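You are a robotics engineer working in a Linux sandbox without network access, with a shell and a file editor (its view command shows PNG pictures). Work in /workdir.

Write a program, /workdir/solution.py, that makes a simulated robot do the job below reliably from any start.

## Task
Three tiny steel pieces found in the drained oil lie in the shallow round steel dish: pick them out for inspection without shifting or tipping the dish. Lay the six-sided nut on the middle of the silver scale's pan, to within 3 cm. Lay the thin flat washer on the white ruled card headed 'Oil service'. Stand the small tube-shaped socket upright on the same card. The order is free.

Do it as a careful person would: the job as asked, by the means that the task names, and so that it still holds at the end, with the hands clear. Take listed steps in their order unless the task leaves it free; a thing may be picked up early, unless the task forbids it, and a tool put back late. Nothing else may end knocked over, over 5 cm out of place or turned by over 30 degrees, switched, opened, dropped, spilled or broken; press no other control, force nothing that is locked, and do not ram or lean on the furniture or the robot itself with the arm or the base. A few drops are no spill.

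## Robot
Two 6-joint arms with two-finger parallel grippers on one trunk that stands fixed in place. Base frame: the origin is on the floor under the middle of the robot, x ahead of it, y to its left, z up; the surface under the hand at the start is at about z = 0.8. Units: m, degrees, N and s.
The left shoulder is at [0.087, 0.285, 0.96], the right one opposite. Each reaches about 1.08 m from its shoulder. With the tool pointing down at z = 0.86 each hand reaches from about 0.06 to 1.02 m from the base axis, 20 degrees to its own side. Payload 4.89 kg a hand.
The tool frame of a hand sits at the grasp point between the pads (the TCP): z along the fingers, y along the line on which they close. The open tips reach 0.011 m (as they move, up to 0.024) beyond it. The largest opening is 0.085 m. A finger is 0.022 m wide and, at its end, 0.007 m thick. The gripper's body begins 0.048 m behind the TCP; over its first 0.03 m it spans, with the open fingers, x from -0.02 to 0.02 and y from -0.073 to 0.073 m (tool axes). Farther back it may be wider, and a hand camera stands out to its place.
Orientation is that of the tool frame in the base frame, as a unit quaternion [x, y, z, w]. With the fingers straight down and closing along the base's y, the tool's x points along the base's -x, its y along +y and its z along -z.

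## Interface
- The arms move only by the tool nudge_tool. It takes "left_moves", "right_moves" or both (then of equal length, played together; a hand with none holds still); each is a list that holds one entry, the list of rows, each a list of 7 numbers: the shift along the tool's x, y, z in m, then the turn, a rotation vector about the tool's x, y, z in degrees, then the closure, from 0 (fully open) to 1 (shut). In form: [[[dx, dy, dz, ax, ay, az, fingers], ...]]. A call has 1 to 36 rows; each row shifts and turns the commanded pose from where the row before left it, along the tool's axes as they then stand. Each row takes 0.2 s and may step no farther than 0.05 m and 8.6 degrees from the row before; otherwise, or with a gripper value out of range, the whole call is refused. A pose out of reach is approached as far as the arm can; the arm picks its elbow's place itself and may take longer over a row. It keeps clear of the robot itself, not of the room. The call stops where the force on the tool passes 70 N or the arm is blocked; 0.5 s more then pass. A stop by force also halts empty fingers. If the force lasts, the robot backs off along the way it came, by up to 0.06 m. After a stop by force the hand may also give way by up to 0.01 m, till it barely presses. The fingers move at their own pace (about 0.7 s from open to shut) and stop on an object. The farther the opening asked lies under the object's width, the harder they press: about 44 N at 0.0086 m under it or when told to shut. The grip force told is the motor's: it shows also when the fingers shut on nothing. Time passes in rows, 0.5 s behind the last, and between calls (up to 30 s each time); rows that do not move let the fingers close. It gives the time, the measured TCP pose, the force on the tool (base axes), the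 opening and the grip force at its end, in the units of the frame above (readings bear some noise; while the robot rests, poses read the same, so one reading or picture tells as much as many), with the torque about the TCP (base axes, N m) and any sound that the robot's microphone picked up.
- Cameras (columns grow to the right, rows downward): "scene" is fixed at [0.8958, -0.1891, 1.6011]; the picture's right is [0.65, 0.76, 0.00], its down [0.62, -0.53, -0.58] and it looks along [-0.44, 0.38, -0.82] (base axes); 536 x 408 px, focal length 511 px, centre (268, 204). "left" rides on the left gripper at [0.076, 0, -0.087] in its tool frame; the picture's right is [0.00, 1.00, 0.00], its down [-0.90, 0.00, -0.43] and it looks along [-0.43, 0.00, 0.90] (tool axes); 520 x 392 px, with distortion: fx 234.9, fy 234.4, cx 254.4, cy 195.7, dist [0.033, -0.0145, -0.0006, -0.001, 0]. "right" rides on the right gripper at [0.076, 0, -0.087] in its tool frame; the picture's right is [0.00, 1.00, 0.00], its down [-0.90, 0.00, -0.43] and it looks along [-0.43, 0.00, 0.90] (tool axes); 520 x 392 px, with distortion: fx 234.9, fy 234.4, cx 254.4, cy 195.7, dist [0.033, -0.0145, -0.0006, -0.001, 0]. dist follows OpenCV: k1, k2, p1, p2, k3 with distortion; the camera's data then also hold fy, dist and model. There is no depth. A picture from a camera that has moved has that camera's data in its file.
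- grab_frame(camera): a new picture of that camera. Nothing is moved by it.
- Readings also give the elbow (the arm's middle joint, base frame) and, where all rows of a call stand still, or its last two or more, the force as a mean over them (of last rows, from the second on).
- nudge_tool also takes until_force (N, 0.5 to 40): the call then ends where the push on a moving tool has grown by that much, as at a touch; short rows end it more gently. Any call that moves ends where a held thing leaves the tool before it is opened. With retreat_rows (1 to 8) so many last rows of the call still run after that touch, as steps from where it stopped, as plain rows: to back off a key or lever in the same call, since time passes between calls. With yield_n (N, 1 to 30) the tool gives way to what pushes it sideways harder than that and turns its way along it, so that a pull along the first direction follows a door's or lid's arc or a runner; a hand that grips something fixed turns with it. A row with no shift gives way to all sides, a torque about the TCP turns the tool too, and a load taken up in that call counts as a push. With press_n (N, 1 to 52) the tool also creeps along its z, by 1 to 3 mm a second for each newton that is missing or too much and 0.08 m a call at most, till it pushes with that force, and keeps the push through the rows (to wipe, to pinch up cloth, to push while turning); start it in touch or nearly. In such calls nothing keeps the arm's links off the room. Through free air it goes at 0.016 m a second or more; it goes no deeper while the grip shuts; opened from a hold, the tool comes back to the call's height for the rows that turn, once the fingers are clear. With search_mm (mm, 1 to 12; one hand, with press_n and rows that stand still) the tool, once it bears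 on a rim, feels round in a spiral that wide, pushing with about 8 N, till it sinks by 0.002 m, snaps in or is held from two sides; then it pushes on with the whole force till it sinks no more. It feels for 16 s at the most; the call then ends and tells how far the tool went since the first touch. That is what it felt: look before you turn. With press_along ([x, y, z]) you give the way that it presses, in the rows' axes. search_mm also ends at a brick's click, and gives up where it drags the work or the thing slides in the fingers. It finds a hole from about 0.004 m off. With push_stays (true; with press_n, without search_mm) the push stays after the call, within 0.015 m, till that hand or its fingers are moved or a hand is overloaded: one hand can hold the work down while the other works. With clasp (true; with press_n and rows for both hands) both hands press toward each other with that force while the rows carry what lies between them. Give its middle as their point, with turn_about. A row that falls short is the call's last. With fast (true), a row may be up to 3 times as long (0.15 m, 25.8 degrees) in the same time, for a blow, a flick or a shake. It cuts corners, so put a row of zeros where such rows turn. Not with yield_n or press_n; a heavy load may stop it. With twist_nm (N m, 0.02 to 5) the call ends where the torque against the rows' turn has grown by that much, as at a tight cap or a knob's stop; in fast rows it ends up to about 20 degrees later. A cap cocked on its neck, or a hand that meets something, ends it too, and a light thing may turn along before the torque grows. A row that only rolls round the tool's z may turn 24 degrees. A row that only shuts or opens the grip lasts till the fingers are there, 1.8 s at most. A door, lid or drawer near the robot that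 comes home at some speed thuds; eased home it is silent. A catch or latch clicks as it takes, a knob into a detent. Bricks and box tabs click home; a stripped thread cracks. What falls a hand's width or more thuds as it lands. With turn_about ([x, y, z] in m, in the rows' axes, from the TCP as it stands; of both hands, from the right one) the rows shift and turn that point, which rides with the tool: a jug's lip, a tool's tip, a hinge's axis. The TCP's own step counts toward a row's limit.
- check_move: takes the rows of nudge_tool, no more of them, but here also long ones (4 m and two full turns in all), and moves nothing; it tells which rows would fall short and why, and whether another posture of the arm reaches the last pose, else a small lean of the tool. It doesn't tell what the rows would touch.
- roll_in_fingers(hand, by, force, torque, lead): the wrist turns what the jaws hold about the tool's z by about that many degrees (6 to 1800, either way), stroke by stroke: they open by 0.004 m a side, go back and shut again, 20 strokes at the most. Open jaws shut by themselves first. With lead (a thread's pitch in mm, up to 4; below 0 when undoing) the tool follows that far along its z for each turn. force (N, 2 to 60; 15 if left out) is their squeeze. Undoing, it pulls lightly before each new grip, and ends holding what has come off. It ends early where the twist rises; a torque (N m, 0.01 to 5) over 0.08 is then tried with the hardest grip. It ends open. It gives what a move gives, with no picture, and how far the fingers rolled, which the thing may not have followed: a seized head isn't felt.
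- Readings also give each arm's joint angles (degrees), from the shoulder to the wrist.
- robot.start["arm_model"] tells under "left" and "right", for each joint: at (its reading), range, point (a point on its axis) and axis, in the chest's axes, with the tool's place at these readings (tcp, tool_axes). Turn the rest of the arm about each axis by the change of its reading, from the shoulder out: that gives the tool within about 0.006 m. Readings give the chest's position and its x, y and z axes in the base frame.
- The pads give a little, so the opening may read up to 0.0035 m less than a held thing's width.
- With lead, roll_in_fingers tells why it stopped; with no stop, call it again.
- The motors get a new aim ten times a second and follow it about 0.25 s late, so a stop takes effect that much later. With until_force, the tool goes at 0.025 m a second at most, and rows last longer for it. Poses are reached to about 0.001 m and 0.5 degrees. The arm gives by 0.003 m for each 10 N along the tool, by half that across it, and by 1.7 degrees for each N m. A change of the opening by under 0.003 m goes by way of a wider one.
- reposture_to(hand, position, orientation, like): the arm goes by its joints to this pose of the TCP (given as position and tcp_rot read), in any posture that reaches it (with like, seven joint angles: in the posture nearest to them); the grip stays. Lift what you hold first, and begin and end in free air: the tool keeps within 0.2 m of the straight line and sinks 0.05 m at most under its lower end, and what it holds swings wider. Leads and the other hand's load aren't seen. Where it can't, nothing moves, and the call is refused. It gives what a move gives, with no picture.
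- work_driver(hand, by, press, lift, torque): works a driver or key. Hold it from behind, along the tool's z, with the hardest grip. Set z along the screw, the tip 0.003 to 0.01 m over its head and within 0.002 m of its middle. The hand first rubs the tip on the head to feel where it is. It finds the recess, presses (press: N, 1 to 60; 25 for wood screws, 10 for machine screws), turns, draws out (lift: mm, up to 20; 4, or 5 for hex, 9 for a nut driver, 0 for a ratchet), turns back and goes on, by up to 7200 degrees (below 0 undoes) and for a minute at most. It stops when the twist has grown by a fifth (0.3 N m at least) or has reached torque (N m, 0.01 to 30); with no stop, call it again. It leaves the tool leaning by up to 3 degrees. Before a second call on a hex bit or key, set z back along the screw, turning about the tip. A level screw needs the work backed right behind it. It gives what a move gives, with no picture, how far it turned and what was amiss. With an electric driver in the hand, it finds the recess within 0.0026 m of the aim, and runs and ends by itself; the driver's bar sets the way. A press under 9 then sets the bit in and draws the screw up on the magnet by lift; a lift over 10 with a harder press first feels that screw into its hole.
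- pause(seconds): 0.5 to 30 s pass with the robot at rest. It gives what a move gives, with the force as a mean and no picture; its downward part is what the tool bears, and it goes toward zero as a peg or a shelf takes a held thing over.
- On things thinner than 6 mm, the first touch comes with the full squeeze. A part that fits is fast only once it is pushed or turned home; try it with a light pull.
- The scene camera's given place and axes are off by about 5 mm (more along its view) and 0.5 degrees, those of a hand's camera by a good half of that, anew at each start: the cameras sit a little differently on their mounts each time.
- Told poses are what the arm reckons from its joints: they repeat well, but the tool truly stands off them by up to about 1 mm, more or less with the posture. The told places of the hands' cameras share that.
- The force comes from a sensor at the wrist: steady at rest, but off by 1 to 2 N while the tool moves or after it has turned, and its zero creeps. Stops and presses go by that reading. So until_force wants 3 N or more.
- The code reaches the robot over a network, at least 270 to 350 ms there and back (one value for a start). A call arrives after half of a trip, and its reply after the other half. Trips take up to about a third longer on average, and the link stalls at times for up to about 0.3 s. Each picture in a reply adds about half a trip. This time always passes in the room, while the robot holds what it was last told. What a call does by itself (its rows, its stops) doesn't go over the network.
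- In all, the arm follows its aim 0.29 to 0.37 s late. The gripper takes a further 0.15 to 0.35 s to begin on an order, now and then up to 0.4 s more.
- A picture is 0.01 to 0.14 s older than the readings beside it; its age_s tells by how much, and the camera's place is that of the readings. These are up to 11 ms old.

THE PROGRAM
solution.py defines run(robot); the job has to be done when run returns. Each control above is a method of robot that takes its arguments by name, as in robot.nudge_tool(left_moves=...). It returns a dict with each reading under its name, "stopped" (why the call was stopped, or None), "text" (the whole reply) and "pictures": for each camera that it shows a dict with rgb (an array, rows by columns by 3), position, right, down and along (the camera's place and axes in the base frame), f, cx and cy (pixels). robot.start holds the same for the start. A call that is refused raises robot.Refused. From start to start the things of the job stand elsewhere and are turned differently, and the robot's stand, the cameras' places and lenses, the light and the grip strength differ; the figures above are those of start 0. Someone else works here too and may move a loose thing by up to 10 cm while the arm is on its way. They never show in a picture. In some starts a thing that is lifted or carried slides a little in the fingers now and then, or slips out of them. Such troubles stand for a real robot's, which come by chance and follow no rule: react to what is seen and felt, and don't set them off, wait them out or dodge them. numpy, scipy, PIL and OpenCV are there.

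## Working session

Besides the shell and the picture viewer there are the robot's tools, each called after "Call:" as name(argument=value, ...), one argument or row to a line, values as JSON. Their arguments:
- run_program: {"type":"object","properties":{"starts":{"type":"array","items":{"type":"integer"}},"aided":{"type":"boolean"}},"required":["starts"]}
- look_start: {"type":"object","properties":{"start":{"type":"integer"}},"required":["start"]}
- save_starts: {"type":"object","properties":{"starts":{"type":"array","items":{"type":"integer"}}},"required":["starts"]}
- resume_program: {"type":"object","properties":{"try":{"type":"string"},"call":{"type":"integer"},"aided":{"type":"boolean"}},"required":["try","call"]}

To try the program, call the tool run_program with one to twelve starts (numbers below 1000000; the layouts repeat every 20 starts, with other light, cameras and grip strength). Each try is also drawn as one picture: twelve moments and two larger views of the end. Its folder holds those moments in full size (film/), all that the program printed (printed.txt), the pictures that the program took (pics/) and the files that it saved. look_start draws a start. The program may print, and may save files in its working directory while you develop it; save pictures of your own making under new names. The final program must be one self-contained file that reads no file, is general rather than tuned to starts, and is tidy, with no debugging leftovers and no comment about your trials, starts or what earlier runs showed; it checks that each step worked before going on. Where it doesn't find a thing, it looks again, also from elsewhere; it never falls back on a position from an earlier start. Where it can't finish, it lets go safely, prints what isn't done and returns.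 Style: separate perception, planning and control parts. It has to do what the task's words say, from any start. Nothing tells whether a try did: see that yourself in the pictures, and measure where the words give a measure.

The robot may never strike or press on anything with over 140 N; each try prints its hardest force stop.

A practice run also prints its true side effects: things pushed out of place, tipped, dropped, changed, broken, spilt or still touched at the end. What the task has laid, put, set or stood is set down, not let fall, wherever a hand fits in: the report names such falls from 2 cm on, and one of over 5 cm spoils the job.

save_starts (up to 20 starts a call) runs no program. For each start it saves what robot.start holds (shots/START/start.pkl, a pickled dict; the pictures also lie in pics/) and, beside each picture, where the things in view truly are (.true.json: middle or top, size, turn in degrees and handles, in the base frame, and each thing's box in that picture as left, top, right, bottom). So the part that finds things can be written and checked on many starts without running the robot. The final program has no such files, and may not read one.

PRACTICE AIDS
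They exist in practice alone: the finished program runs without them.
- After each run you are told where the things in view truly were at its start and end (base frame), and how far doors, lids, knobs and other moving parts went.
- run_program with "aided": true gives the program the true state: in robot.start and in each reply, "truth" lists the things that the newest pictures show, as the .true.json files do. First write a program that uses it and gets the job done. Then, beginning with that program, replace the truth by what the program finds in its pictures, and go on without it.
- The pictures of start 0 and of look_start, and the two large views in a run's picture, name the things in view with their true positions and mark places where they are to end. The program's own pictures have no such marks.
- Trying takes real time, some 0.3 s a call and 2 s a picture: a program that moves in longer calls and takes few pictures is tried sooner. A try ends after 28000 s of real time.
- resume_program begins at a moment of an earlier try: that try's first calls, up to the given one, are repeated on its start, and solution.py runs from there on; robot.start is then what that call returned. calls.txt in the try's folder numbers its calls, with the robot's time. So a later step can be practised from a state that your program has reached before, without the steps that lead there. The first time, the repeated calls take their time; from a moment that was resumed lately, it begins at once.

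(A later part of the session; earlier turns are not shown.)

```bash
cd /workdir; ls; ls runs; wc -l src/*.py dev/harness.py; cat src/a_facts.py src/b_perception.py
```

```text
dev
pics
runs
shots
solution.py
src
start0
002_start0
003_start0
004_start21
004_start22
004_start23
004_start24
004_start25
004_start26
004_start27
004_start28
004_start29
004_start30
005_start22
005_start24
005_start25
005_start27
006_start31
006_start32
006_start38
006_start39
  118 src/a_facts.py
  299 src/b_perception.py
  317 src/c_planning.py
  405 src/d_control.py
   62 dev/harness.py
 1201 total
"""Pick a nut, a washer and a socket out of a steel dish and lay them out for inspection.

The nut goes on the middle of the scale's pan; the washer and the upright socket go on the card.
Lengths are in metres, angles in degrees, and places in the robot's base frame.
"""
from dataclasses import dataclass, replace
from functools import cached_property, lru_cache
from itertools import product

import cv2
import numpy as np
from scipy.optimize import least_squares
from scipy.spatial.transform import Rotation

# ======================================================================================
# The things and the hand
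# ======================================================================================

TABLE_Z = 0.8
WORK_CENTRE, WORK_REACH = np.array([0.62, 0.12]), 0.5
UP = np.array([0.0, 0.0, 1.0])


@dataclass(frozen=True)
class Fixture:
    """A large thing whose outline, `height` over the table, is a rounded rectangle."""
    name: str
    half_size: tuple
    corner: float
    height: float
    symmetry: float


@dataclass(frozen=True)
class Piece:
    """A small bored prism, round if it has no flats, and the opening asked to hold it."""
    name: str
    width: float
    height: float
    bore: float
    flats: int
    squeeze: float


DISH = Fixture("dish", (0.074, 0.074), 0.074, 0.041, 0)
CARD = Fixture("card", (0.0635, 0.038), 0.0, 0.002, 180)
SCALE = Fixture("scale", (0.110, 0.085), 0.020, 0.018, 180)
DISH_FLOOR_RADIUS, DISH_FLOOR_HEIGHT = 0.059, 0.014
PAN_MIDDLE = np.array([0.018, 0.0, 0.0])
TARE_BUTTON, TARE_RADIUS = np.array([-0.086, -0.055, 0.002]), 0.010

SOCKET = Piece("socket", 0.0166, 0.0280, 0.0084, 0, 0.006)
NUT = Piece("nut", 0.0166, 0.0080, 0.0083, 6, 0.009)
WASHER = Piece("washer", 0.0240, 0.0025, 0.0125, 0, 0.019)
PIECES = (SOCKET, NUT, WASHER)
SOCKET_GROOVE = 0.010


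def spin(yaw):
    return Rotation.from_euler("z", yaw, degrees=True)


def heading(angles):
    """Level unit vectors."""
    a = np.radians(angles)
    return np.stack([np.cos(a), np.sin(a), np.zeros_like(a)], axis=-1)


def unit(vector):
    return vector / np.linalg.norm(vector, axis=-1, keepdims=True)


def apart(a, b):
    """Distance as seen from above."""
    return np.linalg.norm(np.asarray(a)[..., :2] - np.asarray(b)[..., :2], axis=-1)


def at_height(xy, z):
    xy = np.asarray(xy, float)[..., :2]
    return np.concatenate([xy, np.broadcast_to(z, xy.shape[:-1])[..., None]], axis=-1)


def disc(centre, reach, step):
    """The points of a square grid that lie within `reach` of `centre`."""
    line = np.arange(-int(reach / step), int(reach / step) + 1) * step
    offsets = np.stack(np.meshgrid(line, line), axis=-1).reshape(-1, 2)
    return np.asarray(centre)[:2] + offsets[np.linalg.norm(offsets, axis=1) <= reach + 1e-9]


@dataclass(frozen=True, eq=False)
class Sighting:
    """Where a thing was seen: the middle of a fixture's outline or of a piece's body."""
    thing: object
    centre: np.ndarray
    yaw: float
    score: float
    tipped: bool = False

    @property
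    def rotation(self):
        """The thing's own axes; the top of a tipped piece points along `yaw`."""
        return Rotation.from_euler("yz", [90 * self.tipped, self.yaw], degrees=True)


def tip_reach(opening):
    """How far the fingertips stand beyond the TCP."""
    return float(np.interp(opening, [0, 0.016, 0.024, 0.038, 0.06, 0.085],
                           [0.0243, 0.0243, 0.024, 0.0228, 0.019, 0.011]))


def finger_boxes(opening):
    """One finger with its linkage: (half width, inner y, outer y, from, to behind the tip)."""
    face = opening / 2
    return [(0.011, face, face + 0.0075, 0.0, 0.018),
            (0.0135, face, face + 0.016, 0.018, 0.029),
            (0.0135, face, face + 0.023, 0.029, 0.038),
            (0.020, face, face + 0.033, 0.038, 0.058),
            (0.020, face, 0.073, 0.058, 0.085)]


# ======================================================================================
# Perception
# ======================================================================================

HINT_SCORE, FIXTURE_SCORE = 0.50, 0.66
PIECE_SCORE, GLANCE_SCORE = 0.24, 0.17


def blur(image, sigma):
    return cv2.GaussianBlur(image, (0, 0), sigma)


class View:
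    """A picture freed of lens distortion, with its camera's geometry.

    `mount` corrects the told camera pose by a shift and a turn (radians) in the camera's axes;
    `fingers` holds the corners of what hides part of the picture.
    """

    def __init__(self, picture, mount=np.zeros(6), fingers=()):
        self.lens = np.array([[picture["f"], 0, picture["cx"] - 0.5],
                              [0, picture.get("fy", picture["f"]), picture["cy"] - 0.5],
                              [0, 0, 1]])
        self.rgb = np.asarray(picture["rgb"], np.float32)
        if "dist" in picture:
            maps = cv2.initUndistortRectifyMap(self.lens, np.asarray(picture["dist"], float), None,
                                               self.lens, self.rgb.shape[1::-1], cv2.CV_32FC1)
            self.rgb = cv2.remap(self.rgb, *maps, cv2.INTER_CUBIC,
                                 borderMode=cv2.BORDER_REPLICATE).clip(0, 255)
        self.told_eye = np.asarray(picture["position"], float)
        self.told_axes = np.array([picture["right"], picture["down"], picture["along"]], float)
        self.fingers = fingers
        self.set_mount(mount)

    def set_mount(self, mount):
        self.eye = self.told_eye + mount[:3] @ self.told_axes
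        self.matrix = self.lens @ Rotation.from_rotvec(mount[3:]).as_matrix().T @ self.told_axes

    def project(self, points):
        scaled = ((points - self.eye) @ self.matrix.T).astype(np.float32)
        return scaled[..., :2] / np.maximum(scaled[..., 2:], 1e-3)

    def on_plane(self, pixels, z):
        rays = np.column_stack([pixels, np.ones(len(pixels))]) @ np.linalg.inv(self.matrix).T
        return self.eye + rays * (z - self.eye[2]) / rays[:, 2:]

    def sample(self, image, points, outside=0.0):
        """The image's values at a two-dimensional array of points in the room."""
        return cv2.remap(image, self.project(points), None, cv2.INTER_LINEAR, borderValue=outside)

    @cached_property
    def visible(self):
        hidden = np.zeros(self.rgb.shape[:2], np.uint8)
        for corners in self.fingers:
            cv2.fillConvexPoly(hidden, cv2.convexHull(self.project(corners).astype(np.int32)), 1)
        return 1 - cv2.dilate(hidden, np.ones((5, 5), np.uint8)).astype(np.float32)

    @cached_property
    def mat(self):
        """1 on the blue mat, 0 on anything else and a half where the fingers hide it."""
        red, _, blue = cv2.split(blur(self.rgb, 1.0))
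        blueness = (blue - red) / (blue + red + 6)
        levels = (blueness[self.visible > 0].clip(-0.1, 0.5) * 400 + 40).astype(np.uint8)
        split = (cv2.threshold(levels, 0, 1, cv2.THRESH_OTSU)[0] - 40) / 400
        return ((blueness - split) / 0.14).clip(-0.5, 0.5) * self.visible + 0.5

    @cached_property
    def edges(self):
        """Sharp edges as vectors at twice their gradient's angle, of length up to 1."""
        grey = np.sqrt(self.rgb.mean(axis=2) + 12) * 22
        detail = blur(grey, 0.7) - blur(grey, 2.5)
        gx, gy = (cv2.Scharr(detail, cv2.CV_32F, *order) / 32 for order in ((1, 0), (0, 1)))
        energy = blur(gx * gx + gy * gy, 0.7)
        floor = 0.5 * blur(energy, 3.0) + 2 * float(np.median(energy)) + 0.1
        doubled = blur(np.dstack([gx * gx - gy * gy, 2 * gx * gy]), 0.7)
        return doubled * (self.visible / (energy + floor))[..., None]

    def edge_support(self, centres, points, tangents):
        """For each centre, how well the picture's edges follow a wire model set there."""
        matrix = self.matrix.T
        scaled = (((centres - self.eye) @ matrix).astype(np.float32)[:, None]
                  + (points @ matrix).astype(np.float32))
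        pixels = scaled[..., :2] / np.maximum(scaled[..., 2:], 1e-3)
        along = (tangents @ matrix).astype(np.float32)
        du, dv = (along[:, i] - pixels[..., i] * along[:, 2] for i in (0, 1))
        edges = cv2.remap(self.edges, pixels, None, cv2.INTER_LINEAR)
        length = np.sqrt(du * du + dv * dv) + 1e-6
        support = (edges[..., 0] * (dv * dv - du * du) - edges[..., 1] * 2 * du * dv) / length
        return support.sum(axis=1) / length.sum(axis=1)


def ring(radius, spacing=0.0016, flats=0):
    """Points and outward normals round a circle, or round a polygon with that inner radius."""
    count = 6 * max(2, round(np.pi * radius / 3 / spacing))
    angles = (np.arange(count) + 0.5) * 360 / count
    facing = (angles // (360 / flats) + 0.5) * 360 / flats if flats else angles
    return heading(angles) * (radius / np.cos(np.radians(angles - facing)))[:, None], heading(facing)


@lru_cache(maxsize=None)
def fixture_outline(fixture, spacing):
    """Points and outward normals round a fixture, in its own axes."""
    if not fixture.symmetry:
        return ring(fixture.corner, spacing)
    points, normals = [], []
    for side in range(4):
        out, half = fixture.half_size[side % 2], fixture.half_size[1 - side % 2]
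        half -= max(fixture.corner, 0.004)
        for along in np.linspace(-half, half, round(2 * half / spacing) + 1):
            points.append(out * heading(90 * side) + along * heading(90 * side + 90))
            normals.append(heading(90 * side))
    return np.array(points), np.array(normals)


def piece_edges(piece, eye):
    """Points and tangents of the edges that show from the direction `eye`, in the piece's axes."""
    rim, normals = ring(piece.width / 2, flats=piece.flats)
    bore, bore_normals = ring(piece.bore / 2, spacing=0.0012)
    near_end = UP * np.copysign(piece.height / 2, eye[2])
    front = normals @ eye > 0.15
    end_shows = abs(eye[2]) > 0.35
    arcs = [(rim + near_end, normals, front | end_shows),
            (bore + near_end, bore_normals, np.full(len(bore), end_shows))]
    if piece is not WASHER:
        arcs.append((rim - near_end, normals, normals @ eye > 0.3))
    if piece is SOCKET:
        arcs.append((rim + UP * (SOCKET_GROOVE - piece.height / 2), normals, normals @ eye > 0.55))
    points = [p[shown] for p, _, shown in arcs]
    tangents = [np.cross(UP, n[shown]) for _, n, shown in arcs]
    if piece is NUT and end_shows:
        slots = heading(np.repeat(np.arange(30, 360, 60), 3))
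        points.append(near_end + slots * np.tile([0.0056, 0.0065, 0.0074], 6)[:, None])
        tangents.append(slots)
    if piece is not WASHER and front.any():
        sideways = rim @ np.cross(UP, eye)
        line = np.arange(0.001 - piece.height / 2, piece.height / 2, 0.0016)[:, None] * UP
        points += [rim[sideways.argmin()] + line, rim[sideways.argmax()] + line]
        tangents.append(np.tile(UP, (2 * len(line), 1)))
    return np.vstack(points), np.vstack(tangents)


def peaks(template, score, centres, yaws, count=1, spacing=0.0):
    """The best poses of a thing, at least `spacing` apart, among the given centres and yaws."""
    table = np.array([score(replace(template, yaw=yaw), centres) for yaw in yaws])
    best, found = table.max(axis=0), []
    while len(found) < count and best.max() > -np.inf:
        i = best.argmax()
        found.append(replace(template, centre=centres[i], score=float(best[i]),
                             yaw=float(yaws[table[:, i].argmax()])))
        best[apart(centres, centres[i]) <= spacing] = -np.inf
    return found


def find_fixture(fixture, view, near=WORK_CENTRE, reach=WORK_REACH, least=FIXTURE_SCORE):
    """Find a fixture by its outline against the mat; None if nothing fits it."""
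    z = TABLE_Z + fixture.height

    def contrast(pose, centres, margin=0.009):
        points, normals = map(pose.rotation.apply, fixture_outline(fixture, 0.016))
        inner = np.vstack([points - margin * normals, 0.5 * points[::3]])
        return (view.sample(view.mat, centres[:, None] + points + margin * normals, 0.5).mean(axis=1)
                - view.sample(view.mat, centres[:, None] + inner, 0.5).mean(axis=1))

    def fit(pose, centres):
        points, normals = map(pose.rotation.apply, fixture_outline(fixture, 0.005))
        return (0.6 * contrast(pose, centres, 0.004)
                + 0.6 * view.edge_support(centres, points, np.cross(UP, normals)))

    def polish(pose):
        for span, step, turn in ((0.008, 0.001, 1.5), (0.0012, 0.0003, 0.3)):
            yaws = pose.yaw + turn * np.arange(-4, 5) if fixture.symmetry else [0.0]
            pose, = peaks(pose, fit, at_height(disc(pose.centre, span, step), z), yaws)
        return pose

    centres = at_height(disc(near, reach, 0.006), z)
    centres = centres[view.sample(view.mat, centres[:, None], 1.0)[:, 0] < 0.4]
    if not len(centres):
        return None
    rough = peaks(Sighting(fixture, centres[0], 0.0, 0.0), contrast, centres,
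                  np.arange(0, max(fixture.symmetry, 1), 7.5), count=4, spacing=0.04)
    best = max(map(polish, rough), key=lambda pose: pose.score)
    outline = best.centre + best.rotation.apply(fixture_outline(fixture, 0.005)[0])
    if best.score < least * max(view.sample(view.visible, outline[None]).mean(), 0.5):
        return None
    return facing_pan(best, view) if fixture is SCALE else best


def facing_pan(scale, view):
    """Of the scale's two possible headings, the one that puts the tare button where it shows."""
    points, normals = ring(TARE_RADIUS)

    def button_support(pose):
        button = pose.centre + pose.rotation.apply(TARE_BUTTON)
        centres = at_height(disc(button, 0.004, 0.001), button[2])
        return view.edge_support(centres, points, np.cross(UP, normals)).max()

    return max(scale, replace(scale, yaw=scale.yaw + 180), key=button_support)


def card_border(view, card):
    """The pixels where the white card ends, one for each point of its outline."""
    points, normals = map(card.rotation.apply, fixture_outline(CARD, 0.004))
    steps = np.arange(-0.004, 0.004, 0.0001)
    lines = card.centre + points[:, None] + steps[:, None] * normals[:, None]
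    fall = -np.gradient(view.sample(blur(view.rgb[..., 1], 0.7), lines), axis=1)
    weight = (fall - 0.5 * fall.max(axis=1, keepdims=True)).clip(1e-9)
    return view.project((lines * weight[..., None]).sum(axis=1) / weight.sum(axis=1)[:, None])


def calibrate(views, cards):
    """Find the hand camera's mount from several views of the card; also gives the misfit."""
    points, normals = fixture_outline(CARD, 0.004)
    first = cards[0]
    cards = [replace(card, yaw=first.yaw + (card.yaw - first.yaw + 90) % 180 - 90) for card in cards]
    borders = [card_border(view, card) for view, card in zip(views, cards)]
    noise, spread = 0.0002, np.array([0.004] * 3 + [0.007] * 3 + [0.0003])

    def misfit(values):
        mount, glow, (x, y, yaw) = values[:6], values[6], values[7:]
        errors = []
        for view, border in zip(views, borders):
            view.set_mount(mount)
            seen = spin(-yaw).apply(view.on_plane(border, first.centre[2]) - [x, y, 0])
            errors.append((((seen - points) * normals).sum(axis=1) - glow) / noise)
        return np.concatenate([np.arcsinh(errors).ravel(), values[:7] / spread])

    start = np.concatenate([np.zeros(7), first.centre[:2], [first.yaw]])
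    result = least_squares(misfit, start, x_scale="jac")
    by_view = np.abs(np.sinh(result.fun[:-7])).reshape(len(views), -1)
    return result.x[:6], noise * np.median(by_view, axis=1).max()


def resting_height(piece, tipped):
    return (piece.width if tipped else piece.height) / 2


def piece_support(views, pose, centres, from_above=False):
    """For each view and centre, how well the picture shows the piece there."""
    rotation, scores = pose.rotation.as_matrix(), []
    for view in views:
        eye = UP if from_above else unit(view.eye - pose.centre)
        points, tangents = piece_edges(pose.thing, eye @ rotation)
        scores.append(view.edge_support(centres, points @ rotation.T, tangents @ rotation.T))
    return np.array(scores)


def refine_piece(views, pose, reach=0.002):
    """The best pose within `reach` of the given one."""
    def score(trial, centres):
        return piece_support(views, trial, centres).mean(axis=0)

    turns = pose.tipped or pose.thing.flats
    for span, step, turn in ((reach, 0.0005, 8.5), (0.0006, 0.0002, 1.5)):
        yaws = pose.yaw + turn * np.arange(-3, 4) if turns else [0.0]
        if pose.tipped and pose.thing is SOCKET:
            yaws = np.concatenate([yaws, yaws + 180])
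        pose, = peaks(pose, score, at_height(disc(pose.centre, span, step), pose.centre[2]), yaws)
    return pose


def piece_candidates(views, piece, near, reach, ground):
    """Likely poses of a piece, upright or tipped, on the surface given by `ground(xy)`."""
    def score(trial, centres):
        return piece_support(views, trial, centres, from_above=True).mean(axis=0)

    spots, found = disc(near, reach, 0.001), []
    for tipped in (False,) if piece is WASHER else (False, True):
        centres = at_height(spots, ground(spots) + resting_height(piece, tipped))
        yaws = np.arange(0, 180 if tipped else 60 if piece.flats else 1, 15.0)
        rough = peaks(Sighting(piece, centres[0], 0.0, 0.0, tipped), score, centres, yaws,
                      count=5, spacing=0.005)
        found += [refine_piece(views, pose) for pose in rough]
    return found


def find_pieces(views, pieces, near, reach, ground):
    """Those of the pieces that the views show; of two at one place, the better fit counts."""
    candidates = [pose for piece in pieces
                  for pose in piece_candidates(views, piece, near, reach, ground)]
    found = {}
    for pose in sorted(candidates, key=lambda pose: -pose.score):
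        taken = any(apart(pose.centre, other.centre) < 0.35 * (pose.thing.width + piece.width)
                    for piece, other in found.items())
        if pose.score >= PIECE_SCORE and pose.thing not in found and not taken:
            found[pose.thing] = pose
    return found


def specks(view, covered):
    """Places where something small lies on the mat, outside of what `covered(xy)` marks."""
    line = np.arange(-WORK_REACH, WORK_REACH, 0.002)
    cells = WORK_CENTRE + np.stack(np.meshgrid(line, line), axis=-1)
    other = (view.sample(view.mat, at_height(cells, TABLE_Z + 0.004), 1.0) < 0.45) & ~covered(cells)
    other = cv2.morphologyEx(other.astype(np.uint8), cv2.MORPH_CLOSE, np.ones((2, 2), np.uint8))
    strength = blur(other.astype(np.float32), 3.5) - 1.5 * blur(other.astype(np.float32), 10.0)
    tops = (strength == cv2.dilate(strength, np.ones((25, 25), np.uint8))) & (strength > 0.2)
    return list(cells[tops][np.argsort(-strength[tops])])
```

```bash
cd /workdir; cat src/c_planning.py; cat dev/harness.py; cat dev/build.sh
```

```text
# ======================================================================================
# Planning
# ======================================================================================

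ARM_BASE = np.array([0.06, 0.42])
CAMERA_OFFSET = np.array([0.076, 0.0, -0.087])
YAW_RANGE = (-150.0, 120.0)
TALL_Z = TABLE_Z + 0.17
CELL = 0.005
AMPLE_GAP, LEAST_GAP = 0.007, -0.002


@dataclass(frozen=True, eq=False)
class Pose:
    """A pose of the hand; a positive pitch leans the wrist toward `yaw`, away from the camera."""
    position: np.ndarray
    yaw: float = 0.0
    pitch: float = 0.0

    @property
    def rotation(self):
        return Rotation.from_euler("yz", [180 + self.pitch, self.yaw], degrees=True)

    def raised(self, by):
        return replace(self, position=self.position + by * UP)

    def tip_depth(self, opening):
        """How far the fingertips' lowest corner lies under the TCP."""
        lean = np.radians(abs(self.pitch))
        return tip_reach(opening) * np.cos(lean) + 0.011 * np.sin(lean)


@dataclass(frozen=True, eq=False)
class Contact:
    """A pose at which the hand, or what it holds, meets the surface."""
    pose: Pose
    opening: float
    penalty: float = 0.0


class Bench:
    """What is known of the table: the fixtures, the loose pieces and where the mat is bare."""

    def __init__(self):
        self.fixtures, self.pieces = {}, {}
        line = np.arange(-0.7, 0.7, CELL)
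        self.cells = WORK_CENTRE + np.stack(np.meshgrid(line, line, indexing="ij"), axis=-1)
        self.bare = np.zeros(self.cells.shape[:2], bool)
        self.table = np.ones(self.bare.shape, np.uint8)
        self.tall_distance = np.zeros(self.bare.shape)

    def beyond(self, fixture, xy):
        """How far points lie outside a fixture's outline; below zero within it."""
        seen = self.fixtures.get(fixture)
        if seen is None:
            return np.full(np.shape(xy)[:-1], np.inf)
        own = (np.asarray(xy)[..., :2] - seen.centre[:2]) @ spin(seen.yaw).as_matrix()[:2, :2]
        over = np.abs(own) - fixture.half_size + fixture.corner
        return np.linalg.norm(over.clip(0), axis=-1) + over.max(axis=-1).clip(None, 0) - fixture.corner

    def covered(self, xy, margin=0.004):
        return np.min([self.beyond(fixture, xy) for fixture in (DISH, CARD, SCALE)], axis=0) < margin

    def ground(self, xy):
        """The height of the surface that a piece would rest on."""
        return TABLE_Z + np.select(
            [self.beyond(DISH, xy) < DISH_FLOOR_RADIUS - DISH.corner,
             self.beyond(SCALE, xy) < 0, self.beyond(CARD, xy) < 0],
            [DISH_FLOOR_HEIGHT, SCALE.height, CARD.height])

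    def add_overview(self, view):
        """Note where the mat is bare; any other large patch of the table counts as a tall thing."""
        self.bare |= view.sample(view.mat, at_height(self.cells, TABLE_Z)) > 0.9
        low = (self.bare | self.covered(self.cells, 0.015)).astype(np.uint8)
        low = cv2.morphologyEx(low, cv2.MORPH_OPEN, np.ones((3, 3), np.uint8))
        low = cv2.morphologyEx(low, cv2.MORPH_CLOSE, np.ones((9, 9), np.uint8))
        outlines = cv2.findContours(low, cv2.RETR_EXTERNAL, cv2.CHAIN_APPROX_SIMPLE)[0]
        if outlines:
            hull = cv2.convexHull(max(outlines, key=cv2.contourArea))
            self.table = cv2.fillConvexPoly(np.zeros_like(low), hull, 1)
            tall = cv2.morphologyEx(self.table & (1 - low), cv2.MORPH_OPEN, np.ones((7, 7), np.uint8))
            self.tall_distance = CELL * cv2.distanceTransform(1 - tall, cv2.DIST_L2, 5)

    def lookup(self, grid, points):
        index = np.rint((points[..., :2] - self.cells[0, 0]) / CELL).astype(int)
        index = index.clip(0, len(grid) - 1)
        return grid[index[..., 0], index[..., 1]]

    def skyline(self, xy, radius):
        """The height that the fingertips must pass over to clear all within `radius`."""
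        tops = [np.where(self.lookup(self.tall_distance, xy) < radius + 0.05, TALL_Z, TABLE_Z + 0.01)]
        tops += [np.where(self.beyond(fixture, xy) < radius, TABLE_Z + fixture.height + 0.002, 0)
                 for fixture in self.fixtures]
        tops += [np.where(apart(xy, seen.centre) < radius + 0.017, seen.centre[2] + 0.015, 0)
                 for seen in self.pieces.values()]
        return np.max(tops, axis=0)

    def gap(self, points, floor, ignored):
        """The least distance from the points to what rises above `floor`, but for one piece."""
        dish = self.fixtures[DISH]
        section = np.column_stack([apart(points, dish.centre), points[:, 2]])
        foot = np.array([DISH_FLOOR_RADIUS + 0.002, TABLE_Z + DISH_FLOOR_HEIGHT])
        wall = np.array([DISH.corner - 0.001, dish.centre[2]]) - foot
        share = ((section - foot) @ wall / (wall @ wall)).clip(-0.5, 1)
        gaps = [np.linalg.norm(section - foot - share[:, None] * wall, axis=1) - 0.003]
        scale = self.fixtures.get(SCALE)
        if scale is not None:
            beside = self.beyond(SCALE, points)
            if floor > scale.centre[2] - 0.002:
                beside = apart(points, scale.centre + scale.rotation.apply(TARE_BUTTON)) - TARE_RADIUS
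            gaps.append(np.maximum(beside, points[:, 2] - scale.centre[2] - 0.004))
        for piece, seen in self.pieces.items():
            if piece is not ignored:
                own = seen.rotation.inv().apply(points - seen.centre)
                gap = np.maximum(np.hypot(own[:, 0], own[:, 1]) - piece.width / 2 - 0.001,
                                 np.abs(own[:, 2]) - piece.height / 2)
                gaps.append(gap.clip(0) if piece is WASHER else gap)
        return float(np.min(gaps))

    def pan_middle(self):
        scale = self.fixtures[SCALE]
        return scale.centre + scale.rotation.apply(PAN_MIDDLE)

    def in_place(self, piece):
        seen = self.pieces.get(piece)
        if seen is None or seen.tipped or destination(piece) not in self.fixtures:
            return False
        if piece is NUT:
            return apart(seen.centre, self.pan_middle()) < 0.018
        return self.beyond(CARD, seen.centre) < -piece.width / 2 - 0.002


def destination(piece):
    return SCALE if piece is NUT else CARD


def box_points(low, high, spacing):
    lines = [np.linspace(a, b, 2 + int(abs(b - a) / spacing)) for a, b in zip(low, high)]
    return np.array(list(product(*lines)))


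@lru_cache(maxsize=None)
def hand_points(opening):
    """Points of the fingers, and of the hand's body with its camera, in the tool's axes."""
    tip = tip_reach(opening)
    finger = np.vstack([box_points((-half, inner, tip - near), (half, outer, tip - far),
                                   0.004 + near / 4)
                        for half, inner, outer, near, far in finger_boxes(opening)])
    body = [ring(0.045, 0.02)[0] - back * UP for back in np.arange(0.075, 0.2, 0.02)]
    camera = box_points((0.05, -0.026, -0.12), (0.105, 0.026, -0.072), 0.015)
    return np.vstack([finger, finger * [1, -1, 1]]), np.vstack(body + [camera])


def wrist_points(pose):
    """Points on the undersides of the arm's three wrist joints."""
    tool = pose.rotation.apply(UP)
    last = pose.position - 0.242 * tool
    reach = last[:2] - ARM_BASE
    bearing = np.arctan2(reach[1], reach[0]) + np.arcsin(min(0.134 / np.linalg.norm(reach), 1))
    leftward = heading(np.degrees(bearing) + 90)
    middle = last - 0.1 * unit(np.cross(tool, leftward))
    underside = ring(0.06, 0.03)[0] - 0.06 * UP
    return np.vstack([joint + underside for joint in (last, middle, middle + 0.127 * leftward)])


def merit(bench, contact, piece, floor):
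    """How good a contact is, chiefly by the room round the hand; -inf if there is none."""
    pose = contact.pose
    fingers, body = (pose.position + pose.rotation.apply(p) for p in hand_points(contact.opening))
    wrist = wrist_points(pose)
    points = np.vstack([fingers, body, wrist])
    gap = min(bench.gap(points, floor, piece), body[:, 2].min() - floor - 0.005,
              wrist[:, 2].min() - TABLE_Z - 0.06)
    if gap < LEAST_GAP or apart(wrist, ARM_BASE).min() < 0.1:
        return -np.inf
    near_tall = (points[:, 2] < TALL_Z) & (bench.lookup(bench.tall_distance, points) < 0.02)
    off_table = 1 - bench.lookup(bench.table, wrist).mean() if pose.pitch else 0.0
    return (min(gap, AMPLE_GAP) - contact.penalty - 0.01 * off_table
            - 0.02 * near_tall.any() - 0.1 * near_tall.mean())


def best_contact(bench, contacts, piece, floor):
    merits = [merit(bench, contact, piece, floor) for contact in contacts]
    return contacts[int(np.argmax(merits))] if max(merits, default=-np.inf) > -np.inf else None


def usable_yaws(yaws):
    yaws = (np.asarray(yaws, float) + 180) % 360 - 180
    return yaws[(yaws >= YAW_RANGE[0]) & (yaws <= YAW_RANGE[1])]


def grasp_attitudes(seen):
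    """(yaw, pitch, penalty) for the hand; it leans toward the top of a tipped piece to right it."""
    if seen.tipped:
        tops = [seen.yaw] if seen.thing is SOCKET else [seen.yaw, seen.yaw + 180]
        return [(yaw, pitch, 0.0) for top, pitch in product(tops, (-40, -32, 50, 58))
                for yaw in usable_yaws([top + 180 * (pitch < 0)])]
    yaws = seen.yaw + np.arange(0, 360, 60) if seen.thing.flats else np.arange(0, 360, 10)
    return [(yaw, pitch, 0.003 * bool(pitch) + 1e-4 * abs(pitch))
            for yaw, pitch in product(usable_yaws(yaws), (0, -15, 15, -30, 30))]


def plan_grasp(bench, seen, liked_yaw):
    """The best way to set the open fingers down round a piece; None if there is no room."""
    piece = seen.thing
    middle = resting_height(piece, seen.tipped)
    floor = seen.centre[2] - middle
    width = piece.width * (1.13 if piece.flats and seen.tipped else 1.0)
    contacts = []
    for yaw, pitch, penalty in grasp_attitudes(seen):
        lean = np.radians(abs(pitch))
        shifts = [(0.0, 0.0), (-0.004, 0.0025), (0.004, 0.0025)]
        if pitch:
            # The piece lies `inset` within the pads' lowest corner.
            inset = (max(0.022 * np.cos(lean) - 0.010, 0.006) if seen.tipped
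                     else min(middle / 2 / np.tan(lean), 0.011 - middle * np.tan(lean)))
            corner = tip_reach(width) * np.sin(lean) - 0.011 * np.cos(lean)
            shifts = [(np.sign(pitch) * (corner + inset), 0.0)]
        for (shift, cost), (play, risk) in product(shifts, ((0.011, 0.0), (0.007, 0.0015))):
            pose = Pose(at_height(seen.centre + shift * heading(yaw), floor), yaw, pitch)
            contacts.append(Contact(pose.raised(pose.tip_depth(width + play)), width + play,
                                    penalty + cost + risk + 1e-5 * abs(yaw - liked_yaw)))
    return best_contact(bench, contacts, piece, floor)


def goal_spots(bench, piece):
    """(spot, penalty) for a piece; the socket likes the half of the card farther from the dish."""
    if piece is NUT:
        return [(bench.pan_middle(), 0.0)]
    card = bench.fixtures[CARD]
    away = heading(card.yaw)
    away *= np.copysign(1, away @ (card.centre - bench.fixtures[DISH].centre))
    liked = 0.022 if piece is SOCKET else -0.022
    spots = [(card.centre + along * away, 0.05 * abs(along - liked))
             for along in (-0.04, -0.022, 0.0, 0.022, 0.04)]
    others = [seen for other, seen in bench.pieces.items() if other is not piece]
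    return [(spot, penalty) for spot, penalty in spots
            if all(apart(spot, seen.centre) > 0.032 for seen in others)]


def in_hand(seen, held_at):
    """A piece's middle in the tool's axes, once the fingers have shut on it at `held_at`."""
    return held_at.rotation.inv().apply(seen.centre - held_at.position) * [1, 0, 1]


def carried(seen, held_at, released_at, fixture):
    """The pose that a piece should have after being let go on a fixture."""
    centre = released_at.position + released_at.rotation.apply(in_hand(seen, held_at))
    yaw = released_at.yaw + (30 if seen.tipped else 0)
    return Sighting(seen.thing, at_height(centre, TABLE_Z + fixture.height + seen.thing.height / 2),
                    yaw, 0.0)


def plan_release(bench, seen, held_at, opening):
    """The best way to set upright at its goal a piece that was gripped at the pose `held_at`."""
    piece = seen.thing
    pitch = held_at.pitch - np.copysign(90, held_at.pitch) if seen.tipped else held_at.pitch
    floor = TABLE_Z + destination(piece).height
    contacts = []
    for (spot, penalty), yaw in product(goal_spots(bench, piece), usable_yaws(np.arange(0, 360, 10))):
        pose = Pose(spot, yaw, pitch)
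        position = spot + piece.height / 2 * UP - pose.rotation.apply(in_hand(seen, held_at))
        position[2] = max(position[2], floor + pose.tip_depth(piece.width))
        contacts.append(Contact(replace(pose, position=position), opening, penalty + 1e-5 * abs(yaw)))
    return best_contact(bench, contacts, piece, floor)


def plan_route(bench, start, end, hang):
    """Waypoints that rise, pass low over all in the way with `hang` to spare, and sink."""
    shares = np.linspace(0, 1, 2 + int(apart(start.position, end.position) / 0.01))
    places = start.position + shares[:, None] * (end.position - start.position)
    leaning = max(abs(start.pitch), abs(end.pitch)) > 5
    needed = bench.skyline(places, 0.04) + tip_reach(0) + hang + 0.006
    if leaning:
        needed[:] = max(needed.max(), TABLE_Z + 0.12)
    slopes = (needed - 0.8 * apart(places[:, None], places)).max(axis=1)
    route = [Pose(at_height(place, max(z, place[2])), start.yaw + share * (end.yaw - start.yaw))
             for place, z, share in zip(places, slopes, shares)]
    return [replace(route[0], pitch=start.pitch), *route, replace(route[-1], pitch=end.pitch), end]


def viewpoint(bench, target, height, yaw, lean, aside=0.0):
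    """An upright pose from which the camera sees `target` at `lean` degrees off the vertical."""
    for z in (TABLE_Z + height, max(TABLE_Z + height, TALL_Z + 0.03)):
        back = (z - CAMERA_OFFSET[2] - TABLE_Z) * np.tan(np.radians(lean))
        camera = at_height(target, z) - back * heading(yaw) + aside * heading(yaw + 90)
        position = camera + CAMERA_OFFSET[0] * heading(yaw)
        if all(bench.lookup(bench.tall_distance, np.array([camera, position])) > [0.05, 0.09]):
            break
    return Pose(position, yaw)


def resting_pose(bench, pose):
    """The nearest pose that has the fingertips on open, bare mat."""
    spots = disc(pose.position, 0.3, 0.02)
    around = spots[:, None] + ring(0.05, 0.03)[0][:, :2]
    is_open = (bench.lookup(bench.bare, around).mean(axis=1) > 0.8) & (
        bench.skyline(spots, 0.06) < TABLE_Z + 0.011)
    spot = spots[np.argmin(apart(spots, pose.position) + ~is_open)]
    return replace(pose, position=at_height(spot, TABLE_Z + pose.tip_depth(0)))


def sweep_spots():
    """Places whose overviews together take in the whole work area."""
    return [WORK_CENTRE + shift for shift in
            ((0, 0), (-0.13, 0.2), (-0.13, -0.2), (0.15, -0.2), (0.15, 0.2))]


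def fixture_spots(bench):
    """Places whose close looks take in the fixtures and what the dish's rim hides."""
    own = {DISH: [(0, 0, 0), *(0.08 * heading(np.arange(0, 360, 60)))],
           CARD: [(-0.025, 0, 0), (0.025, 0, 0)],
           SCALE: list(product((-0.072, 0, 0.072), (-0.042, 0.042), (0,)))}
    return [spot for fixture, seen in bench.fixtures.items()
            for spot in seen.centre + seen.rotation.apply(own[fixture])]


# ---------------- dev harness (logging only)
import pickle as _pk, time as _tm
_LOG=[]; _F=[None]; _T={}; _J=[None]
def _note(*a):
    j=_J[0]; print(f"{j.arm.reading['clock']:6.1f}",*a,file=_F[0],flush=True)
def _truth(r):
    t=r.get('truth')
    if t is None: return
    for x in (t['things'] if isinstance(t,dict) else t):
        k=x['name']; h=_J[0] and _J[0].held
        if k in _T and k in ('nut','washer','wrench socket','index card','steel parts dish','measuring jug','kitchen scale') and not (h and h.name in k):
            if np.linalg.norm(np.array(x['centre'])-_T[k]['centre'])>0.0025: _note('  MOVED',k,_T[k]['centre'],x['centre'],x.get('tilt'))
        _T[k]=x
def _fmt(x):
    if isinstance(x,Sighting):
        t=_T.get({'socket':'wrench socket','card':'index card','dish':'steel parts dish','scale':'kitchen scale'}.get(x.thing.name,x.thing.name))
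        return f"<{x.thing.name} {np.round(x.centre,4)} y{x.yaw:.0f} s{x.score:.2f}{' TIPPED' if x.tipped else ''}"+(f" err{np.round((x.centre-t['centre'])*1e3,1)} tilt{t['tilt']}" if t else '')+'>'
    if isinstance(x,Pose): return f"P({np.round(x.position,4)},{x.yaw:.0f},{x.pitch:.0f})"
    if isinstance(x,Contact): return f"C({_fmt(x.pose)},{x.opening:.4f})"
    if isinstance(x,(Piece,Fixture)): return x.name
    if isinstance(x,dict): return ' '.join(_fmt(v) for v in x.values())
    if isinstance(x,tuple): return '('+','.join(_fmt(v) for v in x)+')'
    if isinstance(x,(np.ndarray,float)): return str(np.round(x,4))
    if isinstance(x,(bool,int,str,type(None),np.bool_)): return str(x)
    return '.'
_TAG=['']
def _wrap(owner,name):
    f=getattr(owner,name) if owner else globals()[name]
    def g(*a,**k):
        _TAG.append(name)
        try: r=f(*a,**k)
        except Setback as e: _note(name,'!!',e); raise
        finally: _TAG.pop()
        _note(name,*[s for s in map(_fmt,a) if s!='.' and name not in('pick','deliver','plan_grasp','plan_release')],'->',_fmt(r)); return r
    if owner: setattr(owner,name,g)
    else: globals()[name]=g
for _n in ('locate_fixture','pick','lower','deliver','calibrate_camera','survey'): _wrap(Job,_n)
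for _n in ('calibrate','find_pieces','plan_grasp','plan_release'): _wrap(None,_n)
def _glimpse(self,e,reach,_f=Job.glimpse):
    _TAG.append('glimpse'); r=_f(self,e,reach); _TAG.pop(); _LOG[-1]['exp']=(e.thing.name,e.centre,e.yaw,e.tipped); _note('glimpse',_fmt(r) if r else 'NONE '+_fmt(e)); return r
Job.glimpse=_glimpse
class _Robot:
    def __init__(s,r): s.r=r; s.start=r.start; s.Refused=r.Refused; _truth(r.start)
    def __getattr__(s,k): return getattr(s.r,k)
    def nudge_tool(s,**k):
        r=s.r.nudge_tool(**k); _truth(r); h=_J[0].held; t=h and _T.get({'socket':'wrench socket'}.get(h.name,h.name))
        _note('      mv',len(list(k.values())[0][0]),r['left_position'],r['left_force'],r['left_width'],r['left_finger_force'],(r['stopped'] or '')[:60],*((np.round(np.array(t['centre'])-r['left_position'],4),t['tilt']) if t else ()))
        return r
    def grab_frame(s,camera):
        r=s.r.grab_frame(camera=camera); _truth(r); j=_J[0]
        _LOG.append(dict(tag='/'.join(_TAG[1:]),cam=camera,pic=r['pictures'][camera],T=dict(_T),p=j.arm.pose.position,q=j.arm.rotation.as_quat(),w=j.arm.opening,mount=j.mount,t=j.arm.reading['clock'],held=j.held and j.held.name,fix={f.name:(v.centre,v.yaw) for f,v in j.bench.fixtures.items()}))
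        return r
_init=Job.__init__
def _i(s,r): _init(s,r); _J[0]=s
Job.__init__=_i
_run=run
def run(robot):
    _F[0]=open('log.txt','w'); t=_tm.process_time()
    try: _run(_Robot(robot))
    finally: _note('cpu',_tm.process_time()-t); _pk.dump(_LOG,open('views.pkl','wb')); b=_J[0].bench; cv2.imwrite('map.png',np.dstack([b.bare*255,b.table*90,(b.tall_distance==0)*255]).astype('u1'))
cd /workdir; cat src/?_*.py > solution.py; for h in "$@"; do cat dev/$h.py >> solution.py; done; python -c "import solution"; rm -rf __pycache__
```

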